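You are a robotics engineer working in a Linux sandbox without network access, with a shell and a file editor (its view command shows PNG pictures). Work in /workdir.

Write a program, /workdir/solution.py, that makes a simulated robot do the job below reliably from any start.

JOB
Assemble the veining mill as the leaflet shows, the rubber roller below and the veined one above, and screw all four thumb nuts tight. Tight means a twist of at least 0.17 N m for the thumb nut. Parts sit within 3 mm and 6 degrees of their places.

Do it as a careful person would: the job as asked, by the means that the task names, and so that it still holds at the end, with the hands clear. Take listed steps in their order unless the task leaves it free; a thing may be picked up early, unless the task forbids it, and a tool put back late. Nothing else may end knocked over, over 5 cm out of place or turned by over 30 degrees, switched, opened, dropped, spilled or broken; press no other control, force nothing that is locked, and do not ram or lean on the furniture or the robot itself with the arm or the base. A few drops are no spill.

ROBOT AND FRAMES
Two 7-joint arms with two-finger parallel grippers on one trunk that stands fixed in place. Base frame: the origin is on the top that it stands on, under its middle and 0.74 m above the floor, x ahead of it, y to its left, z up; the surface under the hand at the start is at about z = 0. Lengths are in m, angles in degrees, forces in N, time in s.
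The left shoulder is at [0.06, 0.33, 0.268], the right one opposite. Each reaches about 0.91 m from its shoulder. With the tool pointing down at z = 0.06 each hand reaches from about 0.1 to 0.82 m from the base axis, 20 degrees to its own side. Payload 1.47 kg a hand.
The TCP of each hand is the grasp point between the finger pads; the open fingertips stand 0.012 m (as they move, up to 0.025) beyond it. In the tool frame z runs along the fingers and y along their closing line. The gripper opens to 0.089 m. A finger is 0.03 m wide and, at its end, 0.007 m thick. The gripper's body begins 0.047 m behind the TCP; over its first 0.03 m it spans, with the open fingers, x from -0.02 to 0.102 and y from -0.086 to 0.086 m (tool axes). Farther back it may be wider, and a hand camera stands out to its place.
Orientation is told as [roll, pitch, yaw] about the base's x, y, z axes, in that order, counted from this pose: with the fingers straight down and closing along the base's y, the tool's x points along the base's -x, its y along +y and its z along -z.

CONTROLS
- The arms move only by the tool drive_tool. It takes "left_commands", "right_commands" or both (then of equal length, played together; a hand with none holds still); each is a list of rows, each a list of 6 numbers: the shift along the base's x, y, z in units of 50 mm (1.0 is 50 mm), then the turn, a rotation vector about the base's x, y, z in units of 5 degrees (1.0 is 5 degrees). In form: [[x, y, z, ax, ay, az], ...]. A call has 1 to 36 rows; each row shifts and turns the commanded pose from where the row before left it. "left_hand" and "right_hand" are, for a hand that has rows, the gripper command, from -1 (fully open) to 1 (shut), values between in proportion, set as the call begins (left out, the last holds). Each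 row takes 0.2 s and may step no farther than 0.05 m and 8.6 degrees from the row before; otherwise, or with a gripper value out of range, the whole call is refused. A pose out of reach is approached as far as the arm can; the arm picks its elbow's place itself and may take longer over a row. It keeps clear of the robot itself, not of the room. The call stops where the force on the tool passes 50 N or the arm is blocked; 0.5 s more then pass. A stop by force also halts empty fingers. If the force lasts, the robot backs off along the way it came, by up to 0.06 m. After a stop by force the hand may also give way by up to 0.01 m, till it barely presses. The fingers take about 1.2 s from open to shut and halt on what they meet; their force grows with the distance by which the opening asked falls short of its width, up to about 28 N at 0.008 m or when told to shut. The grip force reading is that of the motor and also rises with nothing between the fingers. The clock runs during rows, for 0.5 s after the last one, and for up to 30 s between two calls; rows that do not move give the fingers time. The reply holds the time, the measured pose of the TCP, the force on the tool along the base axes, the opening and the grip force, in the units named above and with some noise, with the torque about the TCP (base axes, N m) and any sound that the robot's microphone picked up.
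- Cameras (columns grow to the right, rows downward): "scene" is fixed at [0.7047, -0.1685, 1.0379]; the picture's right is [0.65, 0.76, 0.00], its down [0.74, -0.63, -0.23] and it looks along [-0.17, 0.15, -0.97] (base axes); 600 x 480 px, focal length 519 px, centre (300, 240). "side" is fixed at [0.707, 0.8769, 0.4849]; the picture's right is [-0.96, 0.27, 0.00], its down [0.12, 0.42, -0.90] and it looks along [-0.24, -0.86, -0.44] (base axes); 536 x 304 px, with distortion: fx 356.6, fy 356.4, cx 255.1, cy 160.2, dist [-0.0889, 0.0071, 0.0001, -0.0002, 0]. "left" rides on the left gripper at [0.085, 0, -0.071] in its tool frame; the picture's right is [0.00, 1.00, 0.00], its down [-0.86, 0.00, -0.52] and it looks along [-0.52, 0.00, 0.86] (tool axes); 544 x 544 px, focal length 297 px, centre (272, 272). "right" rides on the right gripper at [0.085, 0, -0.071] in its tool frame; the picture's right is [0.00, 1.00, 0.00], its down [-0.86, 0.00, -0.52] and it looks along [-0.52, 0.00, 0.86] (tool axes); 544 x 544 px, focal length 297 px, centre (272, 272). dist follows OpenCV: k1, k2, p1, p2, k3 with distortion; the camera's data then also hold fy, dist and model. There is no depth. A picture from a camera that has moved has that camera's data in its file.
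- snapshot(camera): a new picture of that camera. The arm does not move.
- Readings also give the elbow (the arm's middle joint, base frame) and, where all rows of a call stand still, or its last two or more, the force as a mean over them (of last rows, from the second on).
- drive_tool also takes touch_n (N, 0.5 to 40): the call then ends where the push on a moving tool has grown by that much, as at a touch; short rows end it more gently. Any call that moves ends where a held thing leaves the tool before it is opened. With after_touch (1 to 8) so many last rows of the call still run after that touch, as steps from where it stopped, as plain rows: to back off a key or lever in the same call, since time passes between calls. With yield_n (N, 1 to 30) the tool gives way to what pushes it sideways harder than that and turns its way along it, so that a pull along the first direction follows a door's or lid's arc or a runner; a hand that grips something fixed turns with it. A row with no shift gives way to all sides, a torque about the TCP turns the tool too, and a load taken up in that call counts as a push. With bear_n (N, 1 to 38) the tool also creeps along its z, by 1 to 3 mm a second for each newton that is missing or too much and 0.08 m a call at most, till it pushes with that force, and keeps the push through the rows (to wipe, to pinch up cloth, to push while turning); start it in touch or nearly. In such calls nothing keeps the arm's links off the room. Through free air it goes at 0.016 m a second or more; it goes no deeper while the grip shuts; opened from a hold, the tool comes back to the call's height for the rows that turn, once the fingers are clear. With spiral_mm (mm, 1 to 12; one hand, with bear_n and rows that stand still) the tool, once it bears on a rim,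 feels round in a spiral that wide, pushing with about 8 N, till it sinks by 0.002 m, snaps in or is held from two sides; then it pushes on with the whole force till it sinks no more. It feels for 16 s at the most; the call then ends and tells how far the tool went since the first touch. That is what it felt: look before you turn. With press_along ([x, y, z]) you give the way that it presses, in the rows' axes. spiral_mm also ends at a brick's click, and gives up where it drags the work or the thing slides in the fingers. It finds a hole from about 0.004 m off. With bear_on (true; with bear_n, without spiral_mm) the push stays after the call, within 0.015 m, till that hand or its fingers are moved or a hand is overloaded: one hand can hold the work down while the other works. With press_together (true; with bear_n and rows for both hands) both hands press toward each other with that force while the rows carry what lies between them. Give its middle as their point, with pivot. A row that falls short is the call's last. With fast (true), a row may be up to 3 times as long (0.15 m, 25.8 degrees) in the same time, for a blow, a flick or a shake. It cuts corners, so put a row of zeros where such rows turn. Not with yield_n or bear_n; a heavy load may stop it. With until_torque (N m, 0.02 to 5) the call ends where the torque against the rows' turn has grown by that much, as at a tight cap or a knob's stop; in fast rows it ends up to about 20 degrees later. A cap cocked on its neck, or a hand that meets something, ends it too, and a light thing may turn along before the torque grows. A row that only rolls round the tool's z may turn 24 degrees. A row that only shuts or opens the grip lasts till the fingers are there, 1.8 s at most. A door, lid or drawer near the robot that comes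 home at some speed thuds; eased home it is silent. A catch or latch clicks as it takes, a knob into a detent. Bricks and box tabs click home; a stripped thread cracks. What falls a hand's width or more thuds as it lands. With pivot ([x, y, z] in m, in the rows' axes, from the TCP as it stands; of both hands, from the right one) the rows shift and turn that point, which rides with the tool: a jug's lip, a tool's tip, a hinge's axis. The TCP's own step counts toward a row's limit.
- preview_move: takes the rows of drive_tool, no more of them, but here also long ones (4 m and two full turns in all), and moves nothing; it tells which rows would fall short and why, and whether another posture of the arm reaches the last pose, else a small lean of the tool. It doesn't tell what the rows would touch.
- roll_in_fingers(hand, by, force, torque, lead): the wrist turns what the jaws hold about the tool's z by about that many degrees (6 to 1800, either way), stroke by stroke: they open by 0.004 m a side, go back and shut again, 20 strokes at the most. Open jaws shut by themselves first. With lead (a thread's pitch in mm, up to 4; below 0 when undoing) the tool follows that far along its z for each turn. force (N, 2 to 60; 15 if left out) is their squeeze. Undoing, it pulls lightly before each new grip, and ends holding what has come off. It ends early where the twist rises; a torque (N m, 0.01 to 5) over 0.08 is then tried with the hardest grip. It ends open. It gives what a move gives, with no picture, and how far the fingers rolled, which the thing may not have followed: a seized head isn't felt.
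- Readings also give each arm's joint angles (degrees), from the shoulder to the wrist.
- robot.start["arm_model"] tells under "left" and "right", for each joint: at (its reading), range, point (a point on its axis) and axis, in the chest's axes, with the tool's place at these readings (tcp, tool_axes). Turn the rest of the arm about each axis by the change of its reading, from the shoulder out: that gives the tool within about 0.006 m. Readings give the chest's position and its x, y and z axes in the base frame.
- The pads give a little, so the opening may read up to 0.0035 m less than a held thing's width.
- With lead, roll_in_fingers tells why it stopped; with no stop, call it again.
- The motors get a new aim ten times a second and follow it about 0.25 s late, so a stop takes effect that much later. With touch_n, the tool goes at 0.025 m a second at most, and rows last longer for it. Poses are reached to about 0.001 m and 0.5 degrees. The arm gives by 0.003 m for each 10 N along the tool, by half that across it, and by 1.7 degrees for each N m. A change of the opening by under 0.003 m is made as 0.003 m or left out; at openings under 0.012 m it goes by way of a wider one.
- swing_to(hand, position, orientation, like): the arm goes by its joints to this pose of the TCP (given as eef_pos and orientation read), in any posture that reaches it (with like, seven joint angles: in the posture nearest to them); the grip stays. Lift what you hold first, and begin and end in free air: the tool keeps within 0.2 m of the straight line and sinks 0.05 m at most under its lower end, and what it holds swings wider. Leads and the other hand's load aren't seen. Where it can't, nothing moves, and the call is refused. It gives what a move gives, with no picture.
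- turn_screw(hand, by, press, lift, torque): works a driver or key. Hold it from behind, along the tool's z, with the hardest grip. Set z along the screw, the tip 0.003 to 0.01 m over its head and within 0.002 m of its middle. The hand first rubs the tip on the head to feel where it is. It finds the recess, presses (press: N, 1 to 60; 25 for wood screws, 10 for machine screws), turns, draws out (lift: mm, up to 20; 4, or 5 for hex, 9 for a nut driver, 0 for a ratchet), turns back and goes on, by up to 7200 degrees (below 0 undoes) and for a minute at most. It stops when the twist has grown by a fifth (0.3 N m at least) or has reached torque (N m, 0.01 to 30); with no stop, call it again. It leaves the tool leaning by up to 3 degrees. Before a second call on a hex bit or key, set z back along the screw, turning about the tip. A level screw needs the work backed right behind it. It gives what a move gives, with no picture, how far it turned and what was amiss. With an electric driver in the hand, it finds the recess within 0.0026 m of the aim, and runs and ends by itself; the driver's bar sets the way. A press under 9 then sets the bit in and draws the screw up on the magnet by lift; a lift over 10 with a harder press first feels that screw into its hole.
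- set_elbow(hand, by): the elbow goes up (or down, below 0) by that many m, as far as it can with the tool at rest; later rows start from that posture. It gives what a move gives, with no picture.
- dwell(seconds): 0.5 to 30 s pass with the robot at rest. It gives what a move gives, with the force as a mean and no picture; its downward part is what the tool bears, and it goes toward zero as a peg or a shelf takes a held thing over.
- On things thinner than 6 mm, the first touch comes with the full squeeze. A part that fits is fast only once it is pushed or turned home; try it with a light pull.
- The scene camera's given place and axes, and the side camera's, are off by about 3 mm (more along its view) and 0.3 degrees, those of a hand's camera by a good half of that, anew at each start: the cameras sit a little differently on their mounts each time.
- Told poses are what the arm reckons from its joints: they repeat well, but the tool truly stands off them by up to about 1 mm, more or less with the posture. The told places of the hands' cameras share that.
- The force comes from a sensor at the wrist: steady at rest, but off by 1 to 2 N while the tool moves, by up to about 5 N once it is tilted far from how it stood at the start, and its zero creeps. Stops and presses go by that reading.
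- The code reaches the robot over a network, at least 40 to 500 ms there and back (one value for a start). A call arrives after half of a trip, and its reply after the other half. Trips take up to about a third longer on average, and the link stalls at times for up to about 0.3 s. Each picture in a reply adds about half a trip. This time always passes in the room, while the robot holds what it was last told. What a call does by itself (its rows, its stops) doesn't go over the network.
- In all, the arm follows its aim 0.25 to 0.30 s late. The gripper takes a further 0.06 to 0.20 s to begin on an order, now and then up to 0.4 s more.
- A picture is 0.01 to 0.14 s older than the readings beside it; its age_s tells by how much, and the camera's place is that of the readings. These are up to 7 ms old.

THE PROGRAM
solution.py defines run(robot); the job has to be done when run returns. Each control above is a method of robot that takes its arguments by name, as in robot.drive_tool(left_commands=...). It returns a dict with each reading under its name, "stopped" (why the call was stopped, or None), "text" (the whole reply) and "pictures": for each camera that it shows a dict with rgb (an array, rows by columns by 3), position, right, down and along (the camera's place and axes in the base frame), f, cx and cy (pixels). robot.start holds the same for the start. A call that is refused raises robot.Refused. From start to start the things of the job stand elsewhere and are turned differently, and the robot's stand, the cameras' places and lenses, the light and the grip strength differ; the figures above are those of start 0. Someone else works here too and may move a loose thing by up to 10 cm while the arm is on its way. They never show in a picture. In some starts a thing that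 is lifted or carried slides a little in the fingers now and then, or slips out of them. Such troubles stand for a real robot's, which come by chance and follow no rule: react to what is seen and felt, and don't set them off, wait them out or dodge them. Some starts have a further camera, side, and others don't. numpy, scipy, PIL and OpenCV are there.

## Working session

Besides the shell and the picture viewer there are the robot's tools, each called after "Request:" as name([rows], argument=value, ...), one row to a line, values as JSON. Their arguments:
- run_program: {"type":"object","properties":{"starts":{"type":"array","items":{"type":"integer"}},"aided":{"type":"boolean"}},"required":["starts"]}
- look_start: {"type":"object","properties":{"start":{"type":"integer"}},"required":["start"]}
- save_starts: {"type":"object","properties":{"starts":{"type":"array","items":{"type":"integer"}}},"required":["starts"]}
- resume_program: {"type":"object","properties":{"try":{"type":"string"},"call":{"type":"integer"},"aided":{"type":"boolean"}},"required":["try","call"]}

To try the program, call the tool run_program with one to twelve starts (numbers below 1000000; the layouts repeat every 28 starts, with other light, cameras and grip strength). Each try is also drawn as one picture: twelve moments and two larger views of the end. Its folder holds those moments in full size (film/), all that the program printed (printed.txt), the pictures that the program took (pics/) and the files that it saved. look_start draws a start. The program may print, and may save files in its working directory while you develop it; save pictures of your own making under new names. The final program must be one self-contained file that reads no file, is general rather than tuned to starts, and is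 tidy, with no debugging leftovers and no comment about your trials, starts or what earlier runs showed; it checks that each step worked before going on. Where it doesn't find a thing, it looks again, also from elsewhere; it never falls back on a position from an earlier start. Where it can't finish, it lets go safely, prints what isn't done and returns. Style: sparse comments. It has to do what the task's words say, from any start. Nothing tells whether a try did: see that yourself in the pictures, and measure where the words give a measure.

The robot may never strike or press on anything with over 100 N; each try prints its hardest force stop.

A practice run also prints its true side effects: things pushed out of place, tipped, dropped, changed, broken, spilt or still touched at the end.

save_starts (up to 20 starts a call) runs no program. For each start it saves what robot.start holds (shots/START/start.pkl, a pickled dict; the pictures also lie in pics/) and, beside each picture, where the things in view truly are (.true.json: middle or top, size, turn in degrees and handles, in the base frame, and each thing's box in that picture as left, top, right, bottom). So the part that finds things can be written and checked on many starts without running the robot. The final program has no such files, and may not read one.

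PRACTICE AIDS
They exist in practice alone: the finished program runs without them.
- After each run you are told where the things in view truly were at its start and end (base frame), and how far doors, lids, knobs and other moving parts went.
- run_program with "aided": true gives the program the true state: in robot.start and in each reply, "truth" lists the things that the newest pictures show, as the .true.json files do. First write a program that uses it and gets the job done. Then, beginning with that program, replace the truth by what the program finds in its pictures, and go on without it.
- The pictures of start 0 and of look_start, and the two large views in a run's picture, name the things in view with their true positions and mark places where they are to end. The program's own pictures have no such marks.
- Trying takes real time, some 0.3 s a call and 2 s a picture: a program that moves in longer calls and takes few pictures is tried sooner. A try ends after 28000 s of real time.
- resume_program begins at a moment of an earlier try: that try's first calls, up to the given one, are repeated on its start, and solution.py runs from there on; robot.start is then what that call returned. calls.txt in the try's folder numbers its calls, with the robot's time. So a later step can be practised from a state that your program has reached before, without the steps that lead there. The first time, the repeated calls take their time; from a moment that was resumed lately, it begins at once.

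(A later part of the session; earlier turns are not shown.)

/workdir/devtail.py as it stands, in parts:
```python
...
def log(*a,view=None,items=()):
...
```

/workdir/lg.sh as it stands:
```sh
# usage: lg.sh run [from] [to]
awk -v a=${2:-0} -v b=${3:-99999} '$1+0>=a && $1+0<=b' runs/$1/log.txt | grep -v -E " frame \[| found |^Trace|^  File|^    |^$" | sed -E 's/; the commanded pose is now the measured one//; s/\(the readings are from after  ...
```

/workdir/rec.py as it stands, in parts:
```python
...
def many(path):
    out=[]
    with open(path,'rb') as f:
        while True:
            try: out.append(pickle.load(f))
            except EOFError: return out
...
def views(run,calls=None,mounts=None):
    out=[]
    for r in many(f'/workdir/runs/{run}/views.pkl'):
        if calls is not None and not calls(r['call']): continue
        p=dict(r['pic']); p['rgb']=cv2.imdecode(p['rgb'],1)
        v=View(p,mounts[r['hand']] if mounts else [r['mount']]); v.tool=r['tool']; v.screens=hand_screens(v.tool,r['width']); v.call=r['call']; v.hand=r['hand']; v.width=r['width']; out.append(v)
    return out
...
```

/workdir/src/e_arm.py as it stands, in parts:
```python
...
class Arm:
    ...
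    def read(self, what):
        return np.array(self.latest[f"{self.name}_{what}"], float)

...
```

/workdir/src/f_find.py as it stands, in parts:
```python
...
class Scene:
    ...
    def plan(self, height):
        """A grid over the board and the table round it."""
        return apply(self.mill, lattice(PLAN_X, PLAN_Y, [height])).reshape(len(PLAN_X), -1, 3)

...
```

Request:
run_program(starts=[129,130,131,135,136,139,114,122], aided=true)

```text
start 129: the program ran to its end; ended at 1342 s after 731 calls; force stops 0; side effects: none; picture: runs/032_start129/film.png
truly, at the start (base frame, m): feed plate middle [0.586, -0.068, 0.036], turned 9.0 degrees; bottom bearing middle [0.333, 0.048, 0.022], turned -5.0 degrees; middle bearing middle [0.611, 0.003, 0.03], turned -53.0 degrees; top bearing middle [0.632, 0.077, 0.017], turned 90.0 degrees; spring pad middle [0.61, 0.148, 0.015], turned 0.0 degrees; yoke bar middle [0.317, 0.325, 0.014], turned 109.0 degrees; feed plate middle [0.554, 0.331, 0.036], turned -109.0 degrees; bottom bearing middle [0.378, 0.416, 0.022], turned -32.0 degrees; middle bearing middle [0.347, 0.211, 0.03], turned -45.0 degrees; top bearing middle [0.52, 0.242, 0.02], turned 55.0 degrees; spring pad middle [0.362, 0.144, 0.015], turned 129.0 degrees; yoke bar middle [0.401, 0.336, 0.014], turned 179.0 degrees; rubber roller middle [0.613, -0.262, 0.029], turned -126.0 degrees; veined roller middle [0.368, -0.263, 0.033], turned -170.0 degrees; thumb nut middle [0.643, 0.346, 0.012], turned 59.0 degrees; thumb nut middle [0.507, 0.399, 0.017], turned -27.0 degrees
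truly, at the end (base frame, m): feed plate middle [0.469, 0.02, 0.05], turned -90.0 degrees; bottom bearing middle [0.425, 0.078, 0.036], turned -90.0 degrees; middle bearing middle [0.425, 0.078, 0.07], turned 90.0 degrees; top bearing middle [0.425, -0.038, 0.102], turned 91.0 degrees; spring pad middle [0.424, 0.078, 0.112], turned -6.0 degrees; yoke bar middle [0.426, 0.078, 0.124], turned 90.0 degrees; feed plate middle [0.381, 0.02, 0.05], turned -90.0 degrees; bottom bearing middle [0.425, -0.038, 0.036], turned -90.0 degrees; middle bearing middle [0.425, -0.038, 0.07], turned 90.0 degrees; top bearing middle [0.425, 0.078, 0.102], turned 90.0 degrees; spring pad middle [0.425, -0.038, 0.112], turned 34.0 degrees; yoke bar middle [0.425, -0.038, 0.124], turned -90.0 degrees; rubber roller middle [0.425, 0.021, 0.049], turned -90.0 degrees; veined roller middle [0.425, 0.031, 0.091], turned 90.0 degrees; thumb nut middle [0.399, 0.078, 0.141], turned 143.0 degrees; thumb nut middle [0.399, -0.038, 0.141], turned -114.0 degrees
undone []

start 130: the program ran to its end; ended at 989 s after 603 calls; force stops 0; side effects: none; picture: runs/032_start130/film.png
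truly, at the start (base frame, m): feed plate middle [0.617, -0.155, 0.036], turned 30.0 degrees; bottom bearing middle [0.594, 0.209, 0.022], turned -62.0 degrees; middle bearing middle [0.457, 0.403, 0.03], turned 115.0 degrees; top bearing middle [0.535, 0.098, 0.02], turned -54.0 degrees; spring pad middle [0.388, 0.413, 0.015], turned -108.0 degrees; yoke bar middle [0.547, 0.41, 0.014], turned 143.0 degrees; feed plate middle [0.623, 0.041, 0.036], turned -80.0 degrees; bottom bearing middle [0.536, 0.238, 0.022], turned -97.0 degrees; middle bearing middle [0.609, 0.41, 0.03], turned 154.0 degrees; top bearing middle [0.506, 0.308, 0.02], turned -121.0 degrees; spring pad middle [0.315, 0.056, 0.015], turned -45.0 degrees; yoke bar middle [0.384, 0.213, 0.014], turned 24.0 degrees; rubber roller middle [0.491, -0.233, 0.029], turned -160.0 degrees; veined roller middle [0.338, -0.301, 0.033], turned 72.0 degrees; thumb nut middle [0.649, 0.337, 0.013], turned -90.0 degrees; thumb nut middle [0.297, 0.36, 0.017], turned -91.0 degrees
truly, at the end (base frame, m): feed plate middle [0.381, 0.02, 0.05], turned 90.0 degrees; bottom bearing middle [0.425, -0.038, 0.036], turned -91.0 degrees; middle bearing middle [0.425, 0.078, 0.07], turned -90.0 degrees; top bearing middle [0.425, 0.078, 0.102], turned -90.0 degrees; spring pad middle [0.425, 0.078, 0.112], turned -159.0 degrees; yoke bar middle [0.425, 0.077, 0.124], turned 90.0 degrees; feed plate middle [0.469, 0.02, 0.05], turned -90.0 degrees; bottom bearing middle [0.425, 0.078, 0.036], turned -90.0 degrees; middle bearing middle [0.425, -0.038, 0.07], turned -90.0 degrees; top bearing middle [0.425, -0.038, 0.102], turned -90.0 degrees; spring pad middle [0.425, -0.038, 0.112], turned 0.0 degrees; yoke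 bar middle [0.425, -0.038, 0.124], turned -90.0 degrees; rubber roller middle [0.425, 0.02, 0.049], turned -90.0 degrees; veined roller middle [0.425, 0.033, 0.091], turned 90.0 degrees; thumb nut middle [0.399, 0.078, 0.141], turned 58.0 degrees; thumb nut middle [0.451, 0.078, 0.141], turned 168.0 degrees
undone []

start 131: the program ran to its end; ended at 1205 s after 716 calls; force stops 0; side effects: none; picture: runs/032_start131/film.png
truly, at the start (base frame, m): feed plate middle [0.612, -0.343, 0.036], turned -128.0 degrees; bottom bearing middle [0.513, 0.13, 0.022], turned 1.0 degrees; middle bearing middle [0.346, 0.133, 0.03], turned 39.0 degrees; top bearing middle [0.625, 0.219, 0.02], turned -18.0 degrees; spring pad middle [0.324, -0.083, 0.015], turned -87.0 degrees; yoke bar middle [0.286, 0.326, 0.014], turned -6.0 degrees; feed plate middle [0.557, 0.254, 0.036], turned 58.0 degrees; bottom bearing middle [0.603, 0.389, 0.019], turned 169.0 degrees; middle bearing middle [0.408, 0.143, 0.03], turned 140.0 degrees; top bearing middle [0.489, 0.342, 0.02], turned 176.0 degrees; spring pad middle [0.618, 0.088, 0.015], turned 9.0 degrees; yoke bar middle [0.566, 0.319, 0.014], turned -89.0 degrees; rubber roller middle [0.599, -0.161, 0.029], turned 118.0 degrees; veined roller middle [0.367, -0.324, 0.033], turned -3.0 degrees; thumb nut middle [0.488, 0.232, 0.017], turned 93.0 degrees; thumb nut middle [0.313, 0.229, 0.017], turned 179.0 degrees
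truly, at the end (base frame, m): feed plate middle [0.469, -0.03, 0.05], turned -90.0 degrees; bottom bearing middle [0.425, -0.088, 0.036], turned 90.0 degrees; middle bearing middle [0.425, -0.088, 0.07], turned 90.0 degrees; top bearing middle [0.425, 0.028, 0.102], turned -90.0 degrees; spring pad middle [0.424, -0.088, 0.112], turned -141.0 degrees; yoke bar middle [0.424, 0.028, 0.124], turned -90.0 degrees; feed plate middle [0.381, -0.03, 0.05], turned 90.0 degrees; bottom bearing middle [0.425, 0.028, 0.036], turned 90.0 degrees; middle bearing middle [0.425, 0.028, 0.07], turned 90.0 degrees; top bearing middle [0.425, -0.088, 0.102], turned 90.0 degrees; spring pad middle [0.425, 0.028, 0.112], turned 0.0 degrees; yoke bar middle [0.424, -0.088, 0.124], turned -90.0 degrees; rubber roller middle [0.426, -0.03, 0.049], turned 90.0 degrees; veined roller middle [0.425, -0.018, 0.091], turned 90.0 degrees; thumb nut middle [0.451, 0.028, 0.141], turned -47.0 degrees; thumb nut middle [0.451, -0.088, 0.141], turned 20.0 degrees
undone []

start 135: the program ran to its end; ended at 1021 s after 647 calls; force stops 0; side effects: none; picture: runs/032_start135/film.png
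truly, at the start (base frame, m): feed plate middle [0.623, -0.259, 0.036], turned -110.0 degrees; bottom bearing middle [0.484, 0.218, 0.022], turned 138.0 degrees; middle bearing middle [0.297, 0.24, 0.03], turned -61.0 degrees; top bearing middle [0.325, -0.138, 0.02], turned -7.0 degrees; spring pad middle [0.327, 0.01, 0.015], turned 127.0 degrees; yoke bar middle [0.397, 0.182, 0.014], turned 99.0 degrees; feed plate middle [0.554, -0.154, 0.036], turned 132.0 degrees; bottom bearing middle [0.47, 0.39, 0.019], turned 0.0 degrees; middle bearing middle [0.626, 0.06, 0.03], turned -13.0 degrees; top bearing middle [0.47, 0.167, 0.02], turned -86.0 degrees; spring pad middle [0.525, -0.035, 0.015], turned 27.0 degrees; yoke bar middle [0.452, 0.305, 0.014], turned 160.0 degrees; rubber roller middle [0.535, -0.295, 0.033], turned 90.0 degrees; veined roller middle [0.415, -0.284, 0.043], turned 90.0 degrees; thumb nut middle [0.403, 0.232, 0.017], turned -153.0 degrees; thumb nut middle [0.277, 0.291, 0.011], turned -176.0 degrees
truly, at the end (base frame, m): feed plate middle [0.469, -0.03, 0.05], turned -90.0 degrees; bottom bearing middle [0.425, -0.088, 0.036], turned 90.0 degrees; middle bearing middle [0.425, -0.088, 0.07], turned -90.0 degrees; top bearing middle [0.425, 0.028, 0.102], turned -90.0 degrees; spring pad middle [0.425, -0.088, 0.112], turned -179.0 degrees; yoke bar middle [0.424, -0.087, 0.124], turned 90.0 degrees; feed plate middle [0.381, -0.03, 0.05], turned 90.0 degrees; bottom bearing middle [0.425, 0.028, 0.036], turned -90.0 degrees; middle bearing middle [0.425, 0.028, 0.07], turned -90.0 degrees; top bearing middle [0.425, -0.088, 0.102], turned -90.0 degrees; spring pad middle [0.425, 0.028, 0.112], turned 26.0 degrees; yoke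 bar middle [0.425, 0.028, 0.124], turned 90.0 degrees; rubber roller middle [0.426, -0.03, 0.049], turned 90.0 degrees; veined roller middle [0.425, -0.017, 0.091], turned 90.0 degrees; thumb nut middle [0.451, -0.088, 0.141], turned 98.0 degrees; thumb nut middle [0.451, 0.028, 0.141], turned 87.0 degrees
solution.py:1624: UserWarning: Gimbal lock detected. Setting third angle to zero since it is not possible to uniquely determine all angles.
  part, plan, direct = self.choose(kind, seat)
undone []

start 136: the program ran to its end; ended at 2228 s after 1199 calls; force stops 0; side effects: none; picture: runs/032_start136/film.png
truly, at the start (base frame, m): feed plate middle [0.632, -0.129, 0.036], turned -82.0 degrees; bottom bearing middle [0.514, -0.116, 0.022], turned -75.0 degrees; middle bearing middle [0.643, 0.353, 0.026], turned 54.0 degrees; top bearing middle [0.355, 0.36, 0.02], turned -177.0 degrees; spring pad middle [0.65, 0.127, 0.008], turned 12.0 degrees; yoke bar middle [0.437, 0.279, 0.014], turned 62.0 degrees; feed plate middle [0.613, 0.256, 0.036], turned 139.0 degrees; bottom bearing middle [0.555, 0.409, 0.022], turned -119.0 degrees; middle bearing middle [0.427, 0.394, 0.03], turned 153.0 degrees; top bearing middle [0.503, 0.149, 0.02], turned 158.0 degrees; spring pad middle [0.551, 0.312, 0.015], turned 122.0 degrees; yoke bar middle [0.283, 0.408, 0.013], turned 131.0 degrees; rubber roller middle [0.601, -0.26, 0.029], turned -125.0 degrees; veined roller middle [0.45, -0.297, 0.033], turned -88.0 degrees; thumb nut middle [0.31, 0.294, 0.017], turned 77.0 degrees; thumb nut middle [0.621, 0.047, 0.017], turned 173.0 degrees
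truly, at the end (base frame, m): feed plate middle [0.469, 0.02, 0.05], turned -90.0 degrees; bottom bearing middle [0.425, 0.078, 0.036], turned -90.0 degrees; middle bearing middle [0.425, -0.038, 0.07], turned 90.0 degrees; top bearing middle [0.425, -0.038, 0.102], turned 90.0 degrees; spring pad middle [0.425, 0.078, 0.112], turned 134.0 degrees; yoke bar middle [0.425, -0.038, 0.124], turned -90.0 degrees; feed plate middle [0.381, 0.02, 0.05], turned 90.0 degrees; bottom bearing middle [0.425, -0.038, 0.036], turned -90.0 degrees; middle bearing middle [0.425, 0.078, 0.07], turned 90.0 degrees; top bearing middle [0.425, 0.078, 0.102], turned 90.0 degrees; spring pad middle [0.425, -0.037, 0.112], turned -126.0 degrees; yoke bar middle [0.425, 0.078, 0.124], turned 90.0 degrees; rubber roller middle [0.425, 0.021, 0.049], turned -90.0 degrees; veined roller middle [0.425, 0.033, 0.091], turned 90.0 degrees; thumb nut middle [0.451, -0.038, 0.141], turned -87.0 degrees; thumb nut middle [0.399, 0.078, 0.141], turned 81.0 degrees
undone []

start 139: the program ran to its end; ended at 1004 s after 610 calls; force stops 0; side effects: none; picture: runs/032_start139/film.png
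truly, at the start (base frame, m): feed plate middle [0.598, -0.234, 0.036], turned -87.0 degrees; bottom bearing middle [0.543, 0.451, 0.012], turned -110.0 degrees; middle bearing middle [0.383, 0.212, 0.03], turned 46.0 degrees; top bearing middle [0.528, -0.09, 0.02], turned 172.0 degrees; spring pad middle [0.526, 0.01, 0.015], turned -113.0 degrees; yoke bar middle [0.307, 0.364, 0.014], turned -5.0 degrees; feed plate middle [0.536, 0.237, 0.036], turned -122.0 degrees; bottom bearing middle [0.547, 0.149, 0.022], turned -77.0 degrees; middle bearing middle [0.618, 0.292, 0.03], turned 23.0 degrees; top bearing middle [0.615, 0.221, 0.02], turned -81.0 degrees; spring pad middle [0.327, 0.085, 0.015], turned -147.0 degrees; yoke bar middle [0.435, 0.416, 0.014], turned 140.0 degrees; rubber roller middle [0.562, -0.369, 0.029], turned -13.0 degrees; veined roller middle [0.392, -0.249, 0.033], turned -2.0 degrees; thumb nut middle [0.606, 0.15, 0.017], turned -150.0 degrees; thumb nut middle [0.399, 0.152, 0.017], turned 140.0 degrees
truly, at the end (base frame, m): feed plate middle [0.381, 0.02, 0.05], turned -90.0 degrees; bottom bearing middle [0.425, 0.078, 0.036], turned 90.0 degrees; middle bearing middle [0.425, 0.078, 0.07], turned 90.0 degrees; top bearing middle [0.425, 0.078, 0.102], turned -90.0 degrees; spring pad middle [0.425, -0.038, 0.112], turned -76.0 degrees; yoke bar middle [0.424, -0.038, 0.124], turned 90.0 degrees; feed plate middle [0.469, 0.02, 0.05], turned -90.0 degrees; bottom bearing middle [0.425, -0.038, 0.036], turned -90.0 degrees; middle bearing middle [0.425, -0.038, 0.07], turned 90.0 degrees; top bearing middle [0.425, -0.038, 0.102], turned -90.0 degrees; spring pad middle [0.425, 0.078, 0.112], turned -93.0 degrees; yoke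 bar middle [0.424, 0.078, 0.124], turned 90.0 degrees; rubber roller middle [0.424, 0.02, 0.049], turned 90.0 degrees; veined roller middle [0.426, 0.033, 0.091], turned 90.0 degrees; thumb nut middle [0.399, 0.078, 0.141], turned 103.0 degrees; thumb nut middle [0.399, -0.038, 0.141], turned -37.0 degrees
undone []

start 114: the program ran to its end; ended at 1000 s after 611 calls; force stops 0; side effects: none; picture: runs/032_start114/film.png
truly, at the start (base frame, m): feed plate middle [0.348, -0.243, 0.036], turned 167.0 degrees; bottom bearing middle [0.508, 0.289, 0.022], turned -68.0 degrees; middle bearing middle [0.429, 0.209, 0.03], turned -109.0 degrees; top bearing middle [0.431, 0.16, 0.02], turned -119.0 degrees; spring pad middle [0.626, 0.248, 0.015], turned -42.0 degrees; yoke bar middle [0.336, 0.182, 0.014], turned 5.0 degrees; feed plate middle [0.611, 0.063, 0.036], turned -133.0 degrees; bottom bearing middle [0.584, 0.296, 0.022], turned 111.0 degrees; middle bearing middle [0.404, 0.267, 0.03], turned -173.0 degrees; top bearing middle [0.298, 0.389, 0.02], turned -117.0 degrees; spring pad middle [0.515, 0.42, 0.015], turned -92.0 degrees; yoke bar middle [0.6, 0.41, 0.014], turned -86.0 degrees; rubber roller middle [0.579, -0.164, 0.029], turned 119.0 degrees; veined roller middle [0.46, -0.321, 0.029], turned -92.0 degrees; thumb nut middle [0.324, 0.269, 0.017], turned -152.0 degrees; thumb nut middle [0.356, 0.444, 0.012], turned -179.0 degrees
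truly, at the end (base frame, m): feed plate middle [0.381, 0.02, 0.05], turned -90.0 degrees; bottom bearing middle [0.425, -0.038, 0.036], turned -90.0 degrees; middle bearing middle [0.425, 0.078, 0.07], turned -90.0 degrees; top bearing middle [0.425, -0.038, 0.102], turned -90.0 degrees; spring pad middle [0.424, -0.038, 0.112], turned -133.0 degrees; yoke bar middle [0.424, -0.038, 0.124], turned -90.0 degrees; feed plate middle [0.469, 0.02, 0.05], turned -90.0 degrees; bottom bearing middle [0.425, 0.078, 0.036], turned 90.0 degrees; middle bearing middle [0.425, -0.038, 0.07], turned 90.0 degrees; top bearing middle [0.425, 0.078, 0.102], turned -90.0 degrees; spring pad middle [0.425, 0.078, 0.112], turned -135.0 degrees; yoke bar middle [0.424, 0.077, 0.124], turned -90.0 degrees; rubber roller middle [0.425, 0.021, 0.049], turned -90.0 degrees; veined roller middle [0.425, 0.033, 0.091], turned 90.0 degrees; thumb nut middle [0.451, 0.078, 0.141], turned 53.0 degrees; thumb nut middle [0.399, 0.078, 0.141], turned -5.0 degrees
undone []

start 122: the program ran to its end; ended at 959 s after 599 calls; force stops 0; side effects: none; picture: runs/032_start122/film.png
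truly, at the start (base frame, m): feed plate middle [0.613, -0.138, 0.036], turned -109.0 degrees; bottom bearing middle [0.521, 0.191, 0.022], turned -143.0 degrees; middle bearing middle [0.316, 0.046, 0.03], turned 3.0 degrees; top bearing middle [0.583, 0.317, 0.02], turned 180.0 degrees; spring pad middle [0.452, 0.186, 0.015], turned -163.0 degrees; yoke bar middle [0.386, 0.174, 0.014], turned 147.0 degrees; feed plate middle [0.575, 0.075, 0.036], turned 90.0 degrees; bottom bearing middle [0.632, -0.018, 0.022], turned -2.0 degrees; middle bearing middle [0.608, 0.418, 0.03], turned 133.0 degrees; top bearing middle [0.274, 0.362, 0.017], turned 26.0 degrees; spring pad middle [0.63, 0.356, 0.015], turned -126.0 degrees; yoke bar middle [0.544, 0.414, 0.014], turned 42.0 degrees; rubber roller middle [0.572, -0.255, 0.029], turned -147.0 degrees; veined roller middle [0.415, -0.234, 0.043], turned 90.0 degrees; thumb nut middle [0.196, 0.448, 0.008], turned -3.0 degrees; thumb nut middle [0.534, 0.348, 0.017], turned -135.0 degrees
truly, at the end (base frame, m): feed plate middle [0.381, 0.02, 0.05], turned -90.0 degrees; bottom bearing middle [0.425, 0.078, 0.036], turned -90.0 degrees; middle bearing middle [0.425, 0.078, 0.07], turned 90.0 degrees; top bearing middle [0.425, -0.038, 0.102], turned 90.0 degrees; spring pad middle [0.424, 0.078, 0.112], turned 176.0 degrees; yoke bar middle [0.424, -0.038, 0.124], turned 90.0 degrees; feed plate middle [0.469, 0.02, 0.05], turned 90.0 degrees; bottom bearing middle [0.425, -0.038, 0.036], turned -90.0 degrees; middle bearing middle [0.425, -0.038, 0.07], turned 90.0 degrees; top bearing middle [0.425, 0.078, 0.102], turned -90.0 degrees; spring pad middle [0.424, -0.038, 0.112], turned -135.0 degrees; yoke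 bar middle [0.425, 0.078, 0.124], turned -90.0 degrees; rubber roller middle [0.424, 0.02, 0.049], turned -90.0 degrees; veined roller middle [0.425, 0.032, 0.091], turned 90.0 degrees; thumb nut middle [0.451, 0.078, 0.141], turned -161.0 degrees; thumb nut middle [0.451, -0.038, 0.141], turned 14.0 degrees
undone []
```

```bash
cd /workdir && cat > tr.sh <<'E'
for d in runs/$1_start*; do echo "== $d"; grep -E "trouble|STOP|SOUND|detour|touch|reach|END|plan.*None|Error" $d/log.txt | sed -E 's/; the commanded pose is now the measured one//; s/, /,/g; s/ +/ /g' | cut -c1-${W:-150}; done
E
sh tr.sh 032
```

```text
== runs/032_start114
 184 292.1 trouble the part is not where it was 
 269 438.8 STOP stopped (right hand): the held thing left the tool 
 269 438.8 trouble the arm was stopped on its way 
 420 682.6 SOUND ['heard: thud'] 
 420 682.6 STOP stopped in row 11 (left hand): the held thing left the tool 
 420 682.6 trouble the arm was stopped on its way 
 611 1000.5 END [] 92.850987409 
== runs/032_start122
 599 959.5 END [] 128.856415675 
== runs/032_start129
 87 149.1 trouble the part is not where it was 
 211 381.1 SOUND ['heard: thud'] 
 211 381.1 STOP stopped in row 7 (left hand): the held thing left the tool 
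 211 381.1 trouble the arm was stopped on its way 
 354 647.0 STOP stopped (left hand): the held thing left the tool 
 354 647.0 trouble the arm was stopped on its way 
 380 689.6 plan top bearing False None 
 382 700.1 STOP stopped (left hand): the arm was blocked (upper arm on something outside) 
 382 700.1 reach stopped (left hand): the arm was blocked (upper arm on something outside) [630.8,74.3,228.9,-178.4,14.7,3.9] [629.9,77.5,84.3,-179.1,
 382 700.1 trouble the arm did not get there 
 413 757.2 plan top bearing False None 
 413 757.2 detour top bearing 4 None 
 413 757.2 detour top bearing 4 None 
 413 757.2 detour top bearing 1 ('left',2.0,[528.3,50.6,42.3,-179.4,31.0,-27.5],[0.0,0.0,-16.4,0.0,0.0,0.0],[544.5,201.1,47.4,180.0,0.0,-27.8]) 
 439 806.4 plan top bearing False None 
 439 806.4 detour top bearing 4 ('left',5.3,[551.2,212.2,46.3,-179.7,19.7,62.0],[-0.0,-12.9,-15.7,0.0,-20.0,-90.0],[521.1,201.1,45.8,180.0,-58.0,0.0])
 731 1341.8 END [] 170.033709726 
== runs/032_start130
 200 317.7 trouble the part is not where it was 
 262 423.9 STOP stopped in row 5 (left hand): the held thing left the tool 
 262 423.9 trouble the arm was stopped on its way 
 512 831.4 STOP stopped in row 5 (left hand): the held thing left the tool 
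 512 831.4 trouble the arm was stopped on its way 
 603 988.6 END [] 109.819207841 
== runs/032_start131
 183 315.9 STOP stopped in row 7 (left hand): the held thing left the tool 
 183 315.9 trouble the arm was stopped on its way 
 258 452.1 STOP stopped in row 7 (right hand): the held thing left the tool 
 258 452.1 trouble the arm was stopped on its way 
 279 492.3 STOP stopped in row 6 (right hand): the held thing left the tool 
 279 492.3 trouble the arm was stopped on its way 
 366 634.9 STOP stopped (right hand): the held thing left the tool 
 366 634.9 trouble the arm was stopped on its way 
 665 1124.1 STOP stopped (left hand): the held thing left the tool 
 665 1124.1 trouble the arm was stopped on its way 
 716 1205.0 END [] 191.162721863 
== runs/032_start135
 243 386.7 STOP stopped in row 8 (left hand): the held thing left the tool 
 243 386.7 trouble the arm was stopped on its way 
 310 497.3 STOP stopped in row 8 (left hand): the held thing left the tool 
 310 497.3 trouble the arm was stopped on its way 
 532 838.0 STOP stopped in row 12 (left hand): the arm was blocked (forearm on something outside) 
 532 838.0 reach stopped in row 12 (left hand): the arm was blocked (forearm on something outside) [324.8,416.0,175.8,179.8,-48.6,-55.1] [271.6,400.3,
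 532 838.0 trouble the arm did not get there 
 533 839.8 STOP stopped in row 2 (left hand): the arm was blocked (forearm on something outside) 
 647 1020.7 END [] 121.209566485 
== runs/032_start136
 86 139.3 trouble the part is not where it was 
 368 710.5 trouble no feed plate is to be seen 
 488 965.7 trouble no feed plate is to be seen 
 620 1249.0 trouble no feed plate is to be seen 
 968 1857.8 STOP stopped (left hand): the held thing left the tool 
 968 1857.8 trouble the arm was stopped on its way 
1042 1967.7 STOP stopped in row 6 (left hand): the held thing left the tool 
1042 1967.7 trouble the arm was stopped on its way 
1199 2227.9 END [] 670.145352621 
== runs/032_start139
 306 499.4 STOP stopped (right hand): the held thing left the tool 
 306 499.4 trouble the arm was stopped on its way 
 444 725.8 STOP stopped in row 5 (left hand): the held thing left the tool 
 444 725.8 trouble the arm was stopped on its way 
 610 1004.0 END [] 101.865379526 
```

```bash
cd /workdir && W=210 sh lg.sh 032_start129 345 500 | grep -v -E "lag|down"; echo; W=210 sh lg.sh 032_start135 515 580| grep -v -E "lag|down|stroke"; echo;  W=170 sh lg.sh 032_start136 70 760 | grep -v -E "lag|down" | head -120
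```

```text
 345 623.7 inspect top bearing [0.6318 0.0785 0.0158] 21 0.66 
 345 623.7 plan top bearing True ('left',3.6,0.04,[519.5,243,42,-180,-0,-35.1],[-0,-0,33,-180,0,-90],[425.1,-37.2,137.2,-180,0,0.1]) 
 350 637.4 hover [-0.0003 -0.0005 -0. ] 0.1 0.7 <o029>
 352 643.0 gripped 0.0242 22.8 [-0.2,-0.1,-0.2,-0,0.1,-0.2] [-0.5 0.4 0.7] 
 352 643.0 legs [[543.6,-54.8,103,-180,0,0.1],[425.1,-37.2,197,-180,0,0.1]] 
 354 647.0 STOP stopped (left hand): the held thing left the tool 
 354 647.0 carry stopped (left hand): the held thing left the tool [557,25.7,106.2,179.9,0.6,-9.8] 0.0 
 354 647.0 trouble the arm was stopped on its way 
 380 689.6 inspect top bearing [0.516 0.0574 0.0188] 149 0.66 
 380 689.6 plan top bearing False None 
 380 689.6 plan top bearing True ('left',5.9,0.04,[629.9,78.2,39.3,-179.1,16,0.3],[0,10.1,32.2,-180,-5,-90],[414.9,-37.2,136.5,-180,-5,0.1]) 
 382 700.1 STOP stopped (left hand): the arm was blocked (upper arm on something outside) 
 382 700.1 reach stopped (left hand): the arm was blocked (upper arm on something outside) [630.8,74.3,228.9,-178.4,14.7,3.9] [629.9,77.5,84.3,-179.1,16,0.3] 
 382 700.1 trouble the arm did not get there 
 392 714.2 inspect top bearing [0.6321 0.0787 0.0157] 21 0.65 
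 392 714.2 plan top bearing True ('left',7.6,0.04,[632.3,78.5,39.6,179.4,-11.4,-179.9],[0,8.5,33.4,180,10,90],[416.5,-37.2,136.3,180,10,-179.9]) 
 397 731.3 hover [ 0.0002 -0. -0. ] 0.2 0.64 <o030>
 399 736.9 gripped 0.0242 22.9 [0.5,-0.6,-0.5,-0.2,-0.1,0.1] [-1.1 0.1 0.5] 
 399 736.9 legs [[534.9,21.1,110.9,180,10,-179.9],[416.5,-37.2,204.9,180,10,-179.9]] 
 406 747.4 in hand [0,0,-0] [-0. 0.29 -0.09] 0.57 <o031>
 413 757.2 seated [0.3,-0.6,-0.5,-0,0.1,0.5] 0.65 <o032>
 413 757.2 ===== top bearing [58. 0. 82.] 
 413 757.2 plan top bearing False None 
 413 757.2 detour top bearing 4 None 
 413 757.2 detour top bearing 4 None 
 413 757.2 detour top bearing 1 ('left',2,[528.3,50.6,42.3,-179.4,31,-27.5],[0,0,-16.4,0,0,0],[544.5,201.1,47.4,180,0,-27.8]) 
 418 771.0 hover [ 0.0005 -0.0002 -0. ] 0.5 0.65 <o033>
 420 776.6 gripped 0.0359 22.9 [-0.1,0.2,-0.5,0,-0.1,-0.1] [-0.9 0.6 0. ] 
 420 776.6 legs [[544.5,201.1,202.4,180,0,-27.8]] 
 425 784.9 in hand [-0,0,0] [-0.01 0.44 -0.37] 0.63 <o034>
 426 788.5 stand True [0.5,-0.1,0.2,-0.1,0,0.1] [-1. -0.6 0.5] 
 439 806.4 inspect top bearing [0.5451 0.201 0.0196] 180 0.64 
 439 806.4 plan top bearing False None 
 439 806.4 detour top bearing 4 ('left',5.3,[551.2,212.2,46.3,-179.7,19.7,62],[-0,-12.9,-15.7,0,-20,-90],[521.1,201.1,45.8,180,-58,0]) 
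 444 817.8 hover [ 0.0002 0.0003 -0. ] 0.2 0.71 <o035>
 446 823.4 gripped 0.0242 22.7 [0.3,0.1,0.2,-0.2,-0.2,-0.2] [-1.2 -0.5 1.1] 
 446 823.4 legs [[521.1,201.1,201.8,180,-58,0]] 
 451 838.4 in hand [-0,0,0] [0.01 0.38 0.18] 0.73 <o036>
 452 842.0 stand False [-0.9,1.2,1.9,0.3,0.1,-0] [-1.3 -1.3 1.4] 
 465 862.7 inspect top bearing [0.5421 0.2005 0.0267] 90 0.67 
 465 862.7 plan top bearing False ('left',5.5,0.04,[557.2,200.1,48,-179.7,40.4,-0.9],[-0,-21.4,25.9,180,-50,90],[535.9,216.7,42.6,180,-38,-61.2]) 
 470 879.7 hover [ 0.0017 -0.0007 -0. ] 0.3 0.56 <o037>
 472 885.1 gripped 0.0242 23.1 [-0.7,0,-1.3,-0.1,0.2,-0] [-0.8 0.3 -0.7] 
 472 885.1 legs [[535.9,216.7,109.4,180,-38,-61.2]] 
 477 894.5 in hand [-0,0,0] [-0. 0.32 2.19] 0.72 <o038>
 478 898.5 stand True [-1.2,-0.4,1.5,-0,-0.1,0.1] [-1.2 -1.6 1.1] 
 491 915.8 inspect top bearing [0.5461 0.1999 0.0191] 1 0.62 
 491 915.8 plan top bearing True ('left',5.5,0.04,[546.1,199.9,42,-180,-0,-61.6],[0,0,33,180,0,90],[424.8,78.8,144.8,-180,0,0.1]) 
 496 931.2 hover [-0.0003 -0.0001 -0. ] 0.1 0.72 <o039>
 498 936.9 gripped 0.0242 23.0 [0,0.1,-0.1,0.1,-0,-0] [-0.9 0. 0.2] 
 498 936.9 legs [[493,152.5,103,-180,0,0.1],[424.8,78.8,197,-180,0,0.1]] 

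 518 809.6 in hand [0,0,0] [-0. 0.13 0.37] 0.68 <o050>
 529 829.7 seated [-0.2,-0.1,0.3,-0.4,0.2,-0] 0.72 <o051>
 529 829.7 ===== thumb nut [ 58. -26. 119.] 
 529 829.7 plan thumb nut False ('left',7.5,0.04,[271.6,400.3,32.1,180,-48.6,-54.9],[-0,-19.8,20.7,180,40,-90],[432.5,299.4,38.8,180,16,-54.9]) 
 532 838.0 STOP stopped in row 12 (left hand): the arm was blocked (forearm on something outside) 
 532 838.0 reach stopped in row 12 (left hand): the arm was blocked (forearm on something outside) [324.8,416,175.8,179.8,-48.6,-55.1] [271.6,400.3,77.1,180,-48.6,-54.9] 
 532 838.0 trouble the arm did not get there 
 533 839.8 STOP stopped in row 2 (left hand): the arm was blocked (forearm on something outside) 
 543 850.9 inspect thumb nut [0.2791 0.39 0.0118] 89 0.61 
 543 850.9 plan thumb nut False ('left',11.3,0.04,[276.9,400.1,30.6,-168,-1.4,124.6],[-0,-19,17.5,-90,-90,0],[432.8,299,35.5,-180,-66,124.9]) 
 548 858.4 hover [-0. -0.0001 -0. ] 0.2 0.66 <o052>
 550 863.3 gripped 0.0248 23.9 [-0,-0.2,-0.1,0.2,0.3,0.1] [0.6 0.4 0.1] 
 550 863.3 legs [[432.8,299,100.8,-180,-66,124.9]] 
 555 870.8 in hand [0,-0,0] [0. 0.11 0.54] 0.58 <o053>
 556 874.0 stand True [0.1,-0.1,-0.2,0.1,0.1,0] [0.4 0.5 1. ] 
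 569 895.0 inspect thumb nut [0.4275 0.3061 0.0161] 1 0.73 
 569 895.0 plan thumb nut False ('left',4.2,0.04,[271.9,291,32.4,180,13.5,1.7],[-0,-12.1,25.7,180,60,-90],[408.8,230,40.2,180,36,1.7]) 
 574 906.0 hover [ 0.0001 0.0001 -0. ] 0.8 0.63 <o054>
 576 911.0 gripped 0.0239 24.1 [-0.1,0.1,0.6,-0.2,-0,-0.2] [0.3 0.2 0.2] 
 576 911.0 legs [[408.8,230,102.3,180,36,1.7]] 

 81 100.1 calib left [425.1,20,9,-0,-0,89.9] [0.4,-0.9,-0.9,0.1,-0.1,0.1] 0.6127416839566928 
 81 100.1 ===== feed plate [ 0. -44. 14.] 
 81 100.1 plan feed plate True ('left',1.3,0.074,[609.8,252.3,68.8,-180,5,-130.8],[0,5,59.8,180,5,90],[474.1,19.9,82.3,-180,5,-0.1]) 
 86 139.3 hover [ 0.0028 -0.0002 0. ] 1.4 -0.18 <o001>
 86 139.3 trouble the part is not where it was 
 169 291.5 inspect feed plate [0.5732 0.0607 0.0364] 5 -0.31 
 213 394.3 plan feed plate True ('right',1,0.074,[637,-128.7,68.8,-180,5,8],[-0,-5,59.8,-180,5,-90],[474.1,19.9,82.3,-180,5,-0.1]) 
 219 418.8 hover [ 0.0005 0.0006 -0. ] 0.5 0.64 <o002>
 221 424.5 gripped 0.058 23.7 [-0.2,0.5,0.5,0.2,-0.1,-0.1] [0.2 0.1 0.5] 
 221 424.5 legs [[550.5,19.8,153.7,-180,5,-0.1],[474.1,19.9,223.8,-180,5,-0.1]] 
 228 435.0 in hand [-0,0,0] [0.01 0.04 0.3 ] 0.37 <o003>
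 235 445.1 seated [0.2,-0.3,0.7,0.5,0.1,0.1] 0.57 <o004>
 235 445.1 ===== feed plate [ 0. 44. 14.] 
 323 609.8 inspect feed plate [0.5258 0.2045 0.0378] 5 -0.31 
 368 710.5 trouble no feed plate is to be seen 
 454 888.9 inspect feed plate [0.5788 0.0651 0.0372] 22 -0.3 
 488 965.7 trouble no feed plate is to be seen 
 574 1139.6 inspect feed plate [0.5851 0.0663 0.0371] 6 -0.28 
 620 1249.0 trouble no feed plate is to be seen 
 681 1360.2 inspect feed plate [0.5414 0.2368 0.0218] 70 0.3 
 681 1360.2 plan feed plate True ('left',3.3,0.074,[550.8,262.8,43.6,-179.8,40.3,70.4],[-0,-11.2,59.8,180,-30,90],[561.5,209.3,68.8,-180,-30,70.3]) 
 686 1382.8 hover [-0. -0.0009 0. ] 0.2 0.47 <o005>
 688 1388.4 gripped 0.058 23.3 [0.3,0.6,1.4,-0,0,0.1] [-0.5 0.5 0.5] 
 688 1388.4 legs [[561.5,209.3,152.7,-180,-30,70.3]] 
 693 1397.9 in hand [0,0,0] [-0.01 0.21 0.09] 0.67 <o006>
 694 1401.2 stand True [-0.6,0.7,-0.2,0.1,0,0.1] [-0.1 0.7 1.4] 
 707 1419.8 inspect feed plate [0.5651 0.2192 0.0351] 0 0.51 
 707 1419.8 plan feed plate True ('left',1.4,0.074,[563.4,214.5,68.8,-180,5,-110.1],[-0,-5,59.8,-180,5,-90],[376.1,20,82.3,180,5,179.9]) 
 712 1432.9 hover [-0.0003 -0.0007 0. ] 0.1 0.47 <o007>
 714 1438.3 gripped 0.058 23.4 [-0.5,0,-0,-0,-0,-0.2] [-0.3 0.7 0.3] 
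 714 1438.3 legs [[388,168.2,152.7,180,5,179.9],[376.1,20,223.8,180,5,179.9]] 
 721 1449.8 in hand [0,-4.2,-0] [-1.46 0.07 2.05] 0.66 <o008>
 728 1459.2 seated [0.1,0.1,0.5,0.7,0.3,-0] 0.8 <o009>
 728 1459.2 ===== bottom bearing [-58. 0. 14.] 
 728 1459.2 plan bottom bearing True ('left',8.8,0.04,[555.3,409.1,50,180,-0,-29.5],[-0,-0,41,-180,0,-90],[425,-38,97.9,-180,-0,-0.1]) 
 733 1468.0 hover [ 0.0001 -0.0004 -0. ] 0.0 0.56 <o010>
 735 1473.4 gripped 0.0239 24.0 [0.6,0.4,0.3,0.1,-0.2,-0] [-0.2 0.7 0.5] 
 735 1473.4 legs [[543.5,-56.1,133.9,-180,-0,-0.1],[425,-38,205,-180,-0,-0.1]] 
 742 1485.0 in hand [0,0,-0] [-0.01 0.25 -0.1 ] 0.56 <o011>
 749 1496.4 seated [-0.3,-0.2,0.3,0,-0,-0.1] 0.54 <o012>
 749 1496.4 ===== bottom bearing [58. 0. 14.] 
 749 1496.4 plan bottom bearing True ('right',8.7,0.04,[514.3,-116.1,50,180,-0,15.1],[-0,-0,41,-180,0,-90],[425.1,78,97.9,-180,-0,-0.1]) 
 755 1506.9 hover [ 0.0005 -0.0001 -0. ] 0.3 0.58 <o013>
 757 1512.1 gripped 0.0239 24.3 [-0.1,0,0.3,-0.1,0.2,0.2] [0. 0.1 1.2] 
 757 1512.1 legs [[543.7,95.8,133.9,-180,-0,-0.1],[425.1,78,205,-180,-0,-0.1]] 
```

```bash
cd /workdir && cat > t.py <<'E'
exec(open("/workdir/rec.py").read())
run='032_start136'; recs=many(f'/workdir/runs/{run}/views.pkl'); vs=views(run)
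for r in recs:
    if 70<r['call']<130 and r['truth']:
        print(r['call'],r['hand'],[(t['middle'],t.get('turn')) for t in r['truth'] if t['name'].startswith('feed')] if isinstance(r['truth'],list) else r['truth'].keys())
ims=[v.rgb[:,:,::-1] for v in vs if 84<v.call<99]
print(len(ims))
cv2.imwrite('v/a.png',np.vstack([np.hstack(ims[:2]),np.hstack(ims[2:4])]))
E
python t.py
```

```text
Traceback (most recent call last):
  File "/workdir/t.py", line 5, in <module>
    print(r['call'],r['hand'],[(t['middle'],t.get('turn')) for t in r['truth'] if t['name'].startswith('feed')] if isinstance(r['truth'],list) else r['truth'].keys())
                                ~^^^^^^^^^^
KeyError: 'middle'
```

View /workdir/v/a.png

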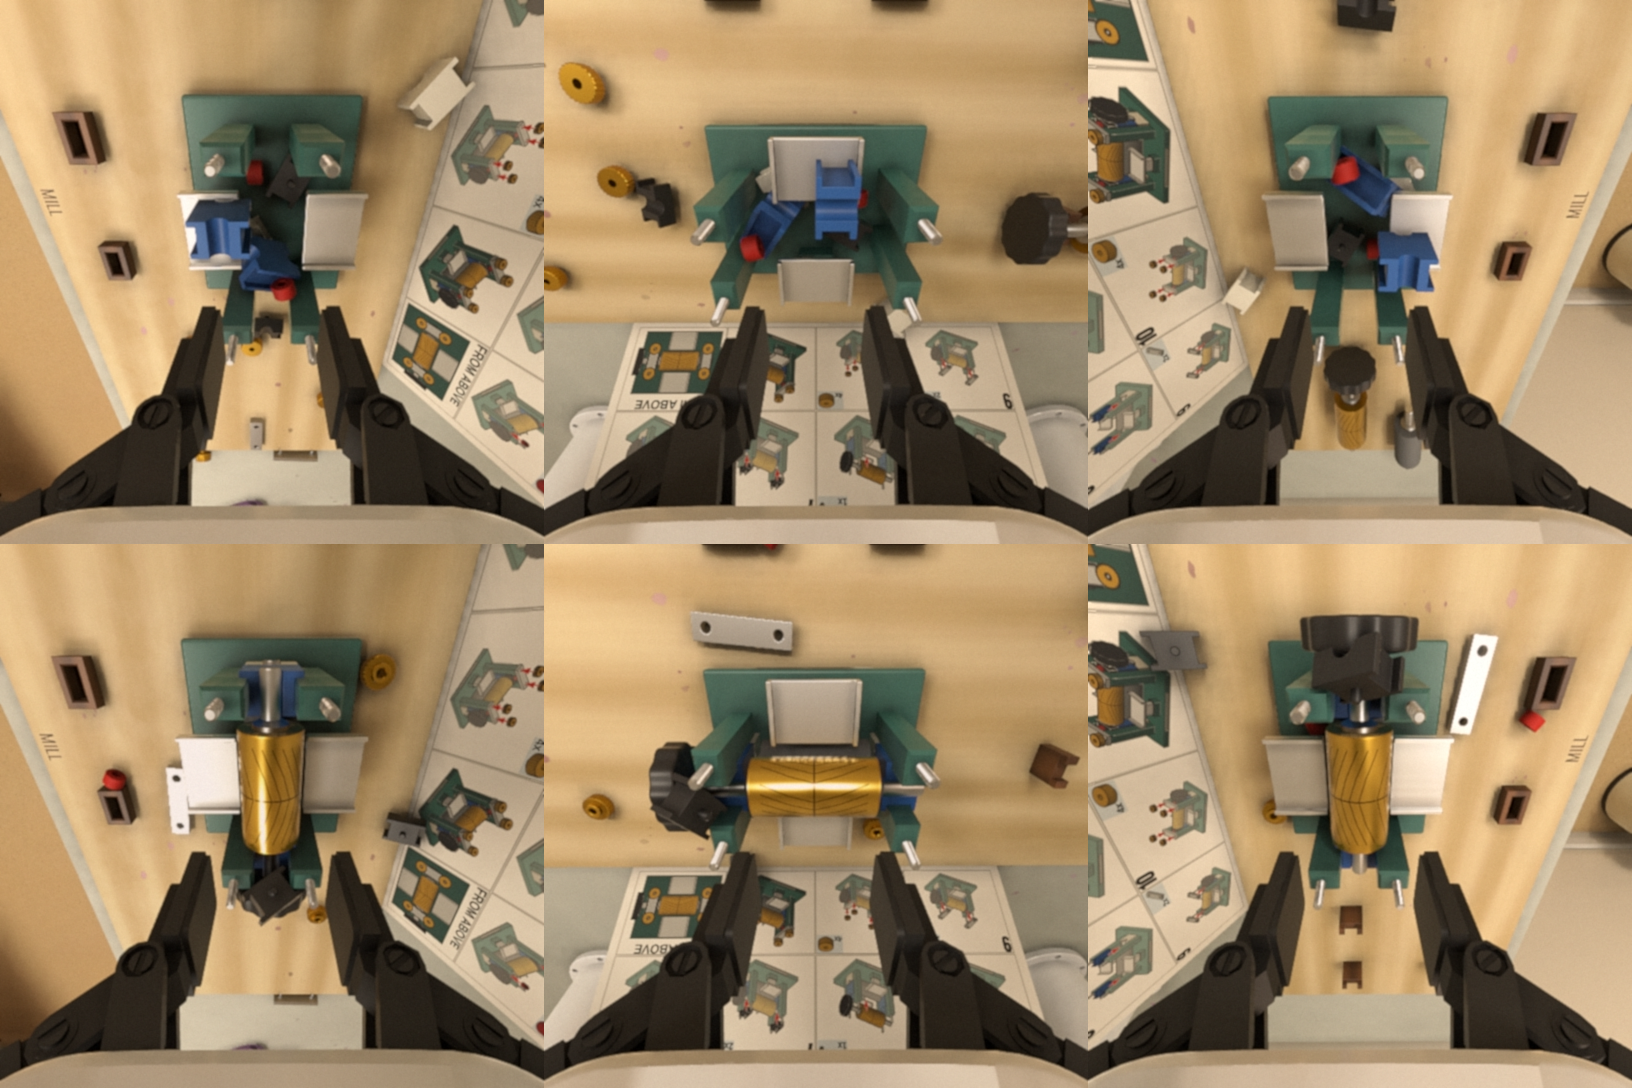

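```bash
cd /workdir && cat > t.py <<'E'
exec(open("/workdir/rec.py").read())
run='032_start136'; recs=many(f'/workdir/runs/{run}/views.pkl'); vs=views(run)
print([t for t in recs[20]['truth'] if t['name'].startswith('feed')])
ims=[cv2.resize(v.rgb[:,:,::-1],None,fx=.75,fy=.75,interpolation=cv2.INTER_AREA) for v in vs if 84<v.call<99]
print(len(ims))
cv2.imwrite('v/a.png',np.hstack(ims[:4]))
E
python t.py
```

```text
[{'name': 'feed plate', 'centre': [0.632, -0.129, 0.036], 'size': [0.058, 0.04, 0.053], 'yaw': -82.0, 'tilt': 0, 'foot_top_z': [0.009, 0.062]}, {'name': 'feed plate', 'centre': [0.542, 0.237, 0.022], 'size': [0.058, 0.04, 0.053], 'yaw': 160.0, 'tilt': 70, 'foot_top_z': [-0.006, 0.05]}]
4
```

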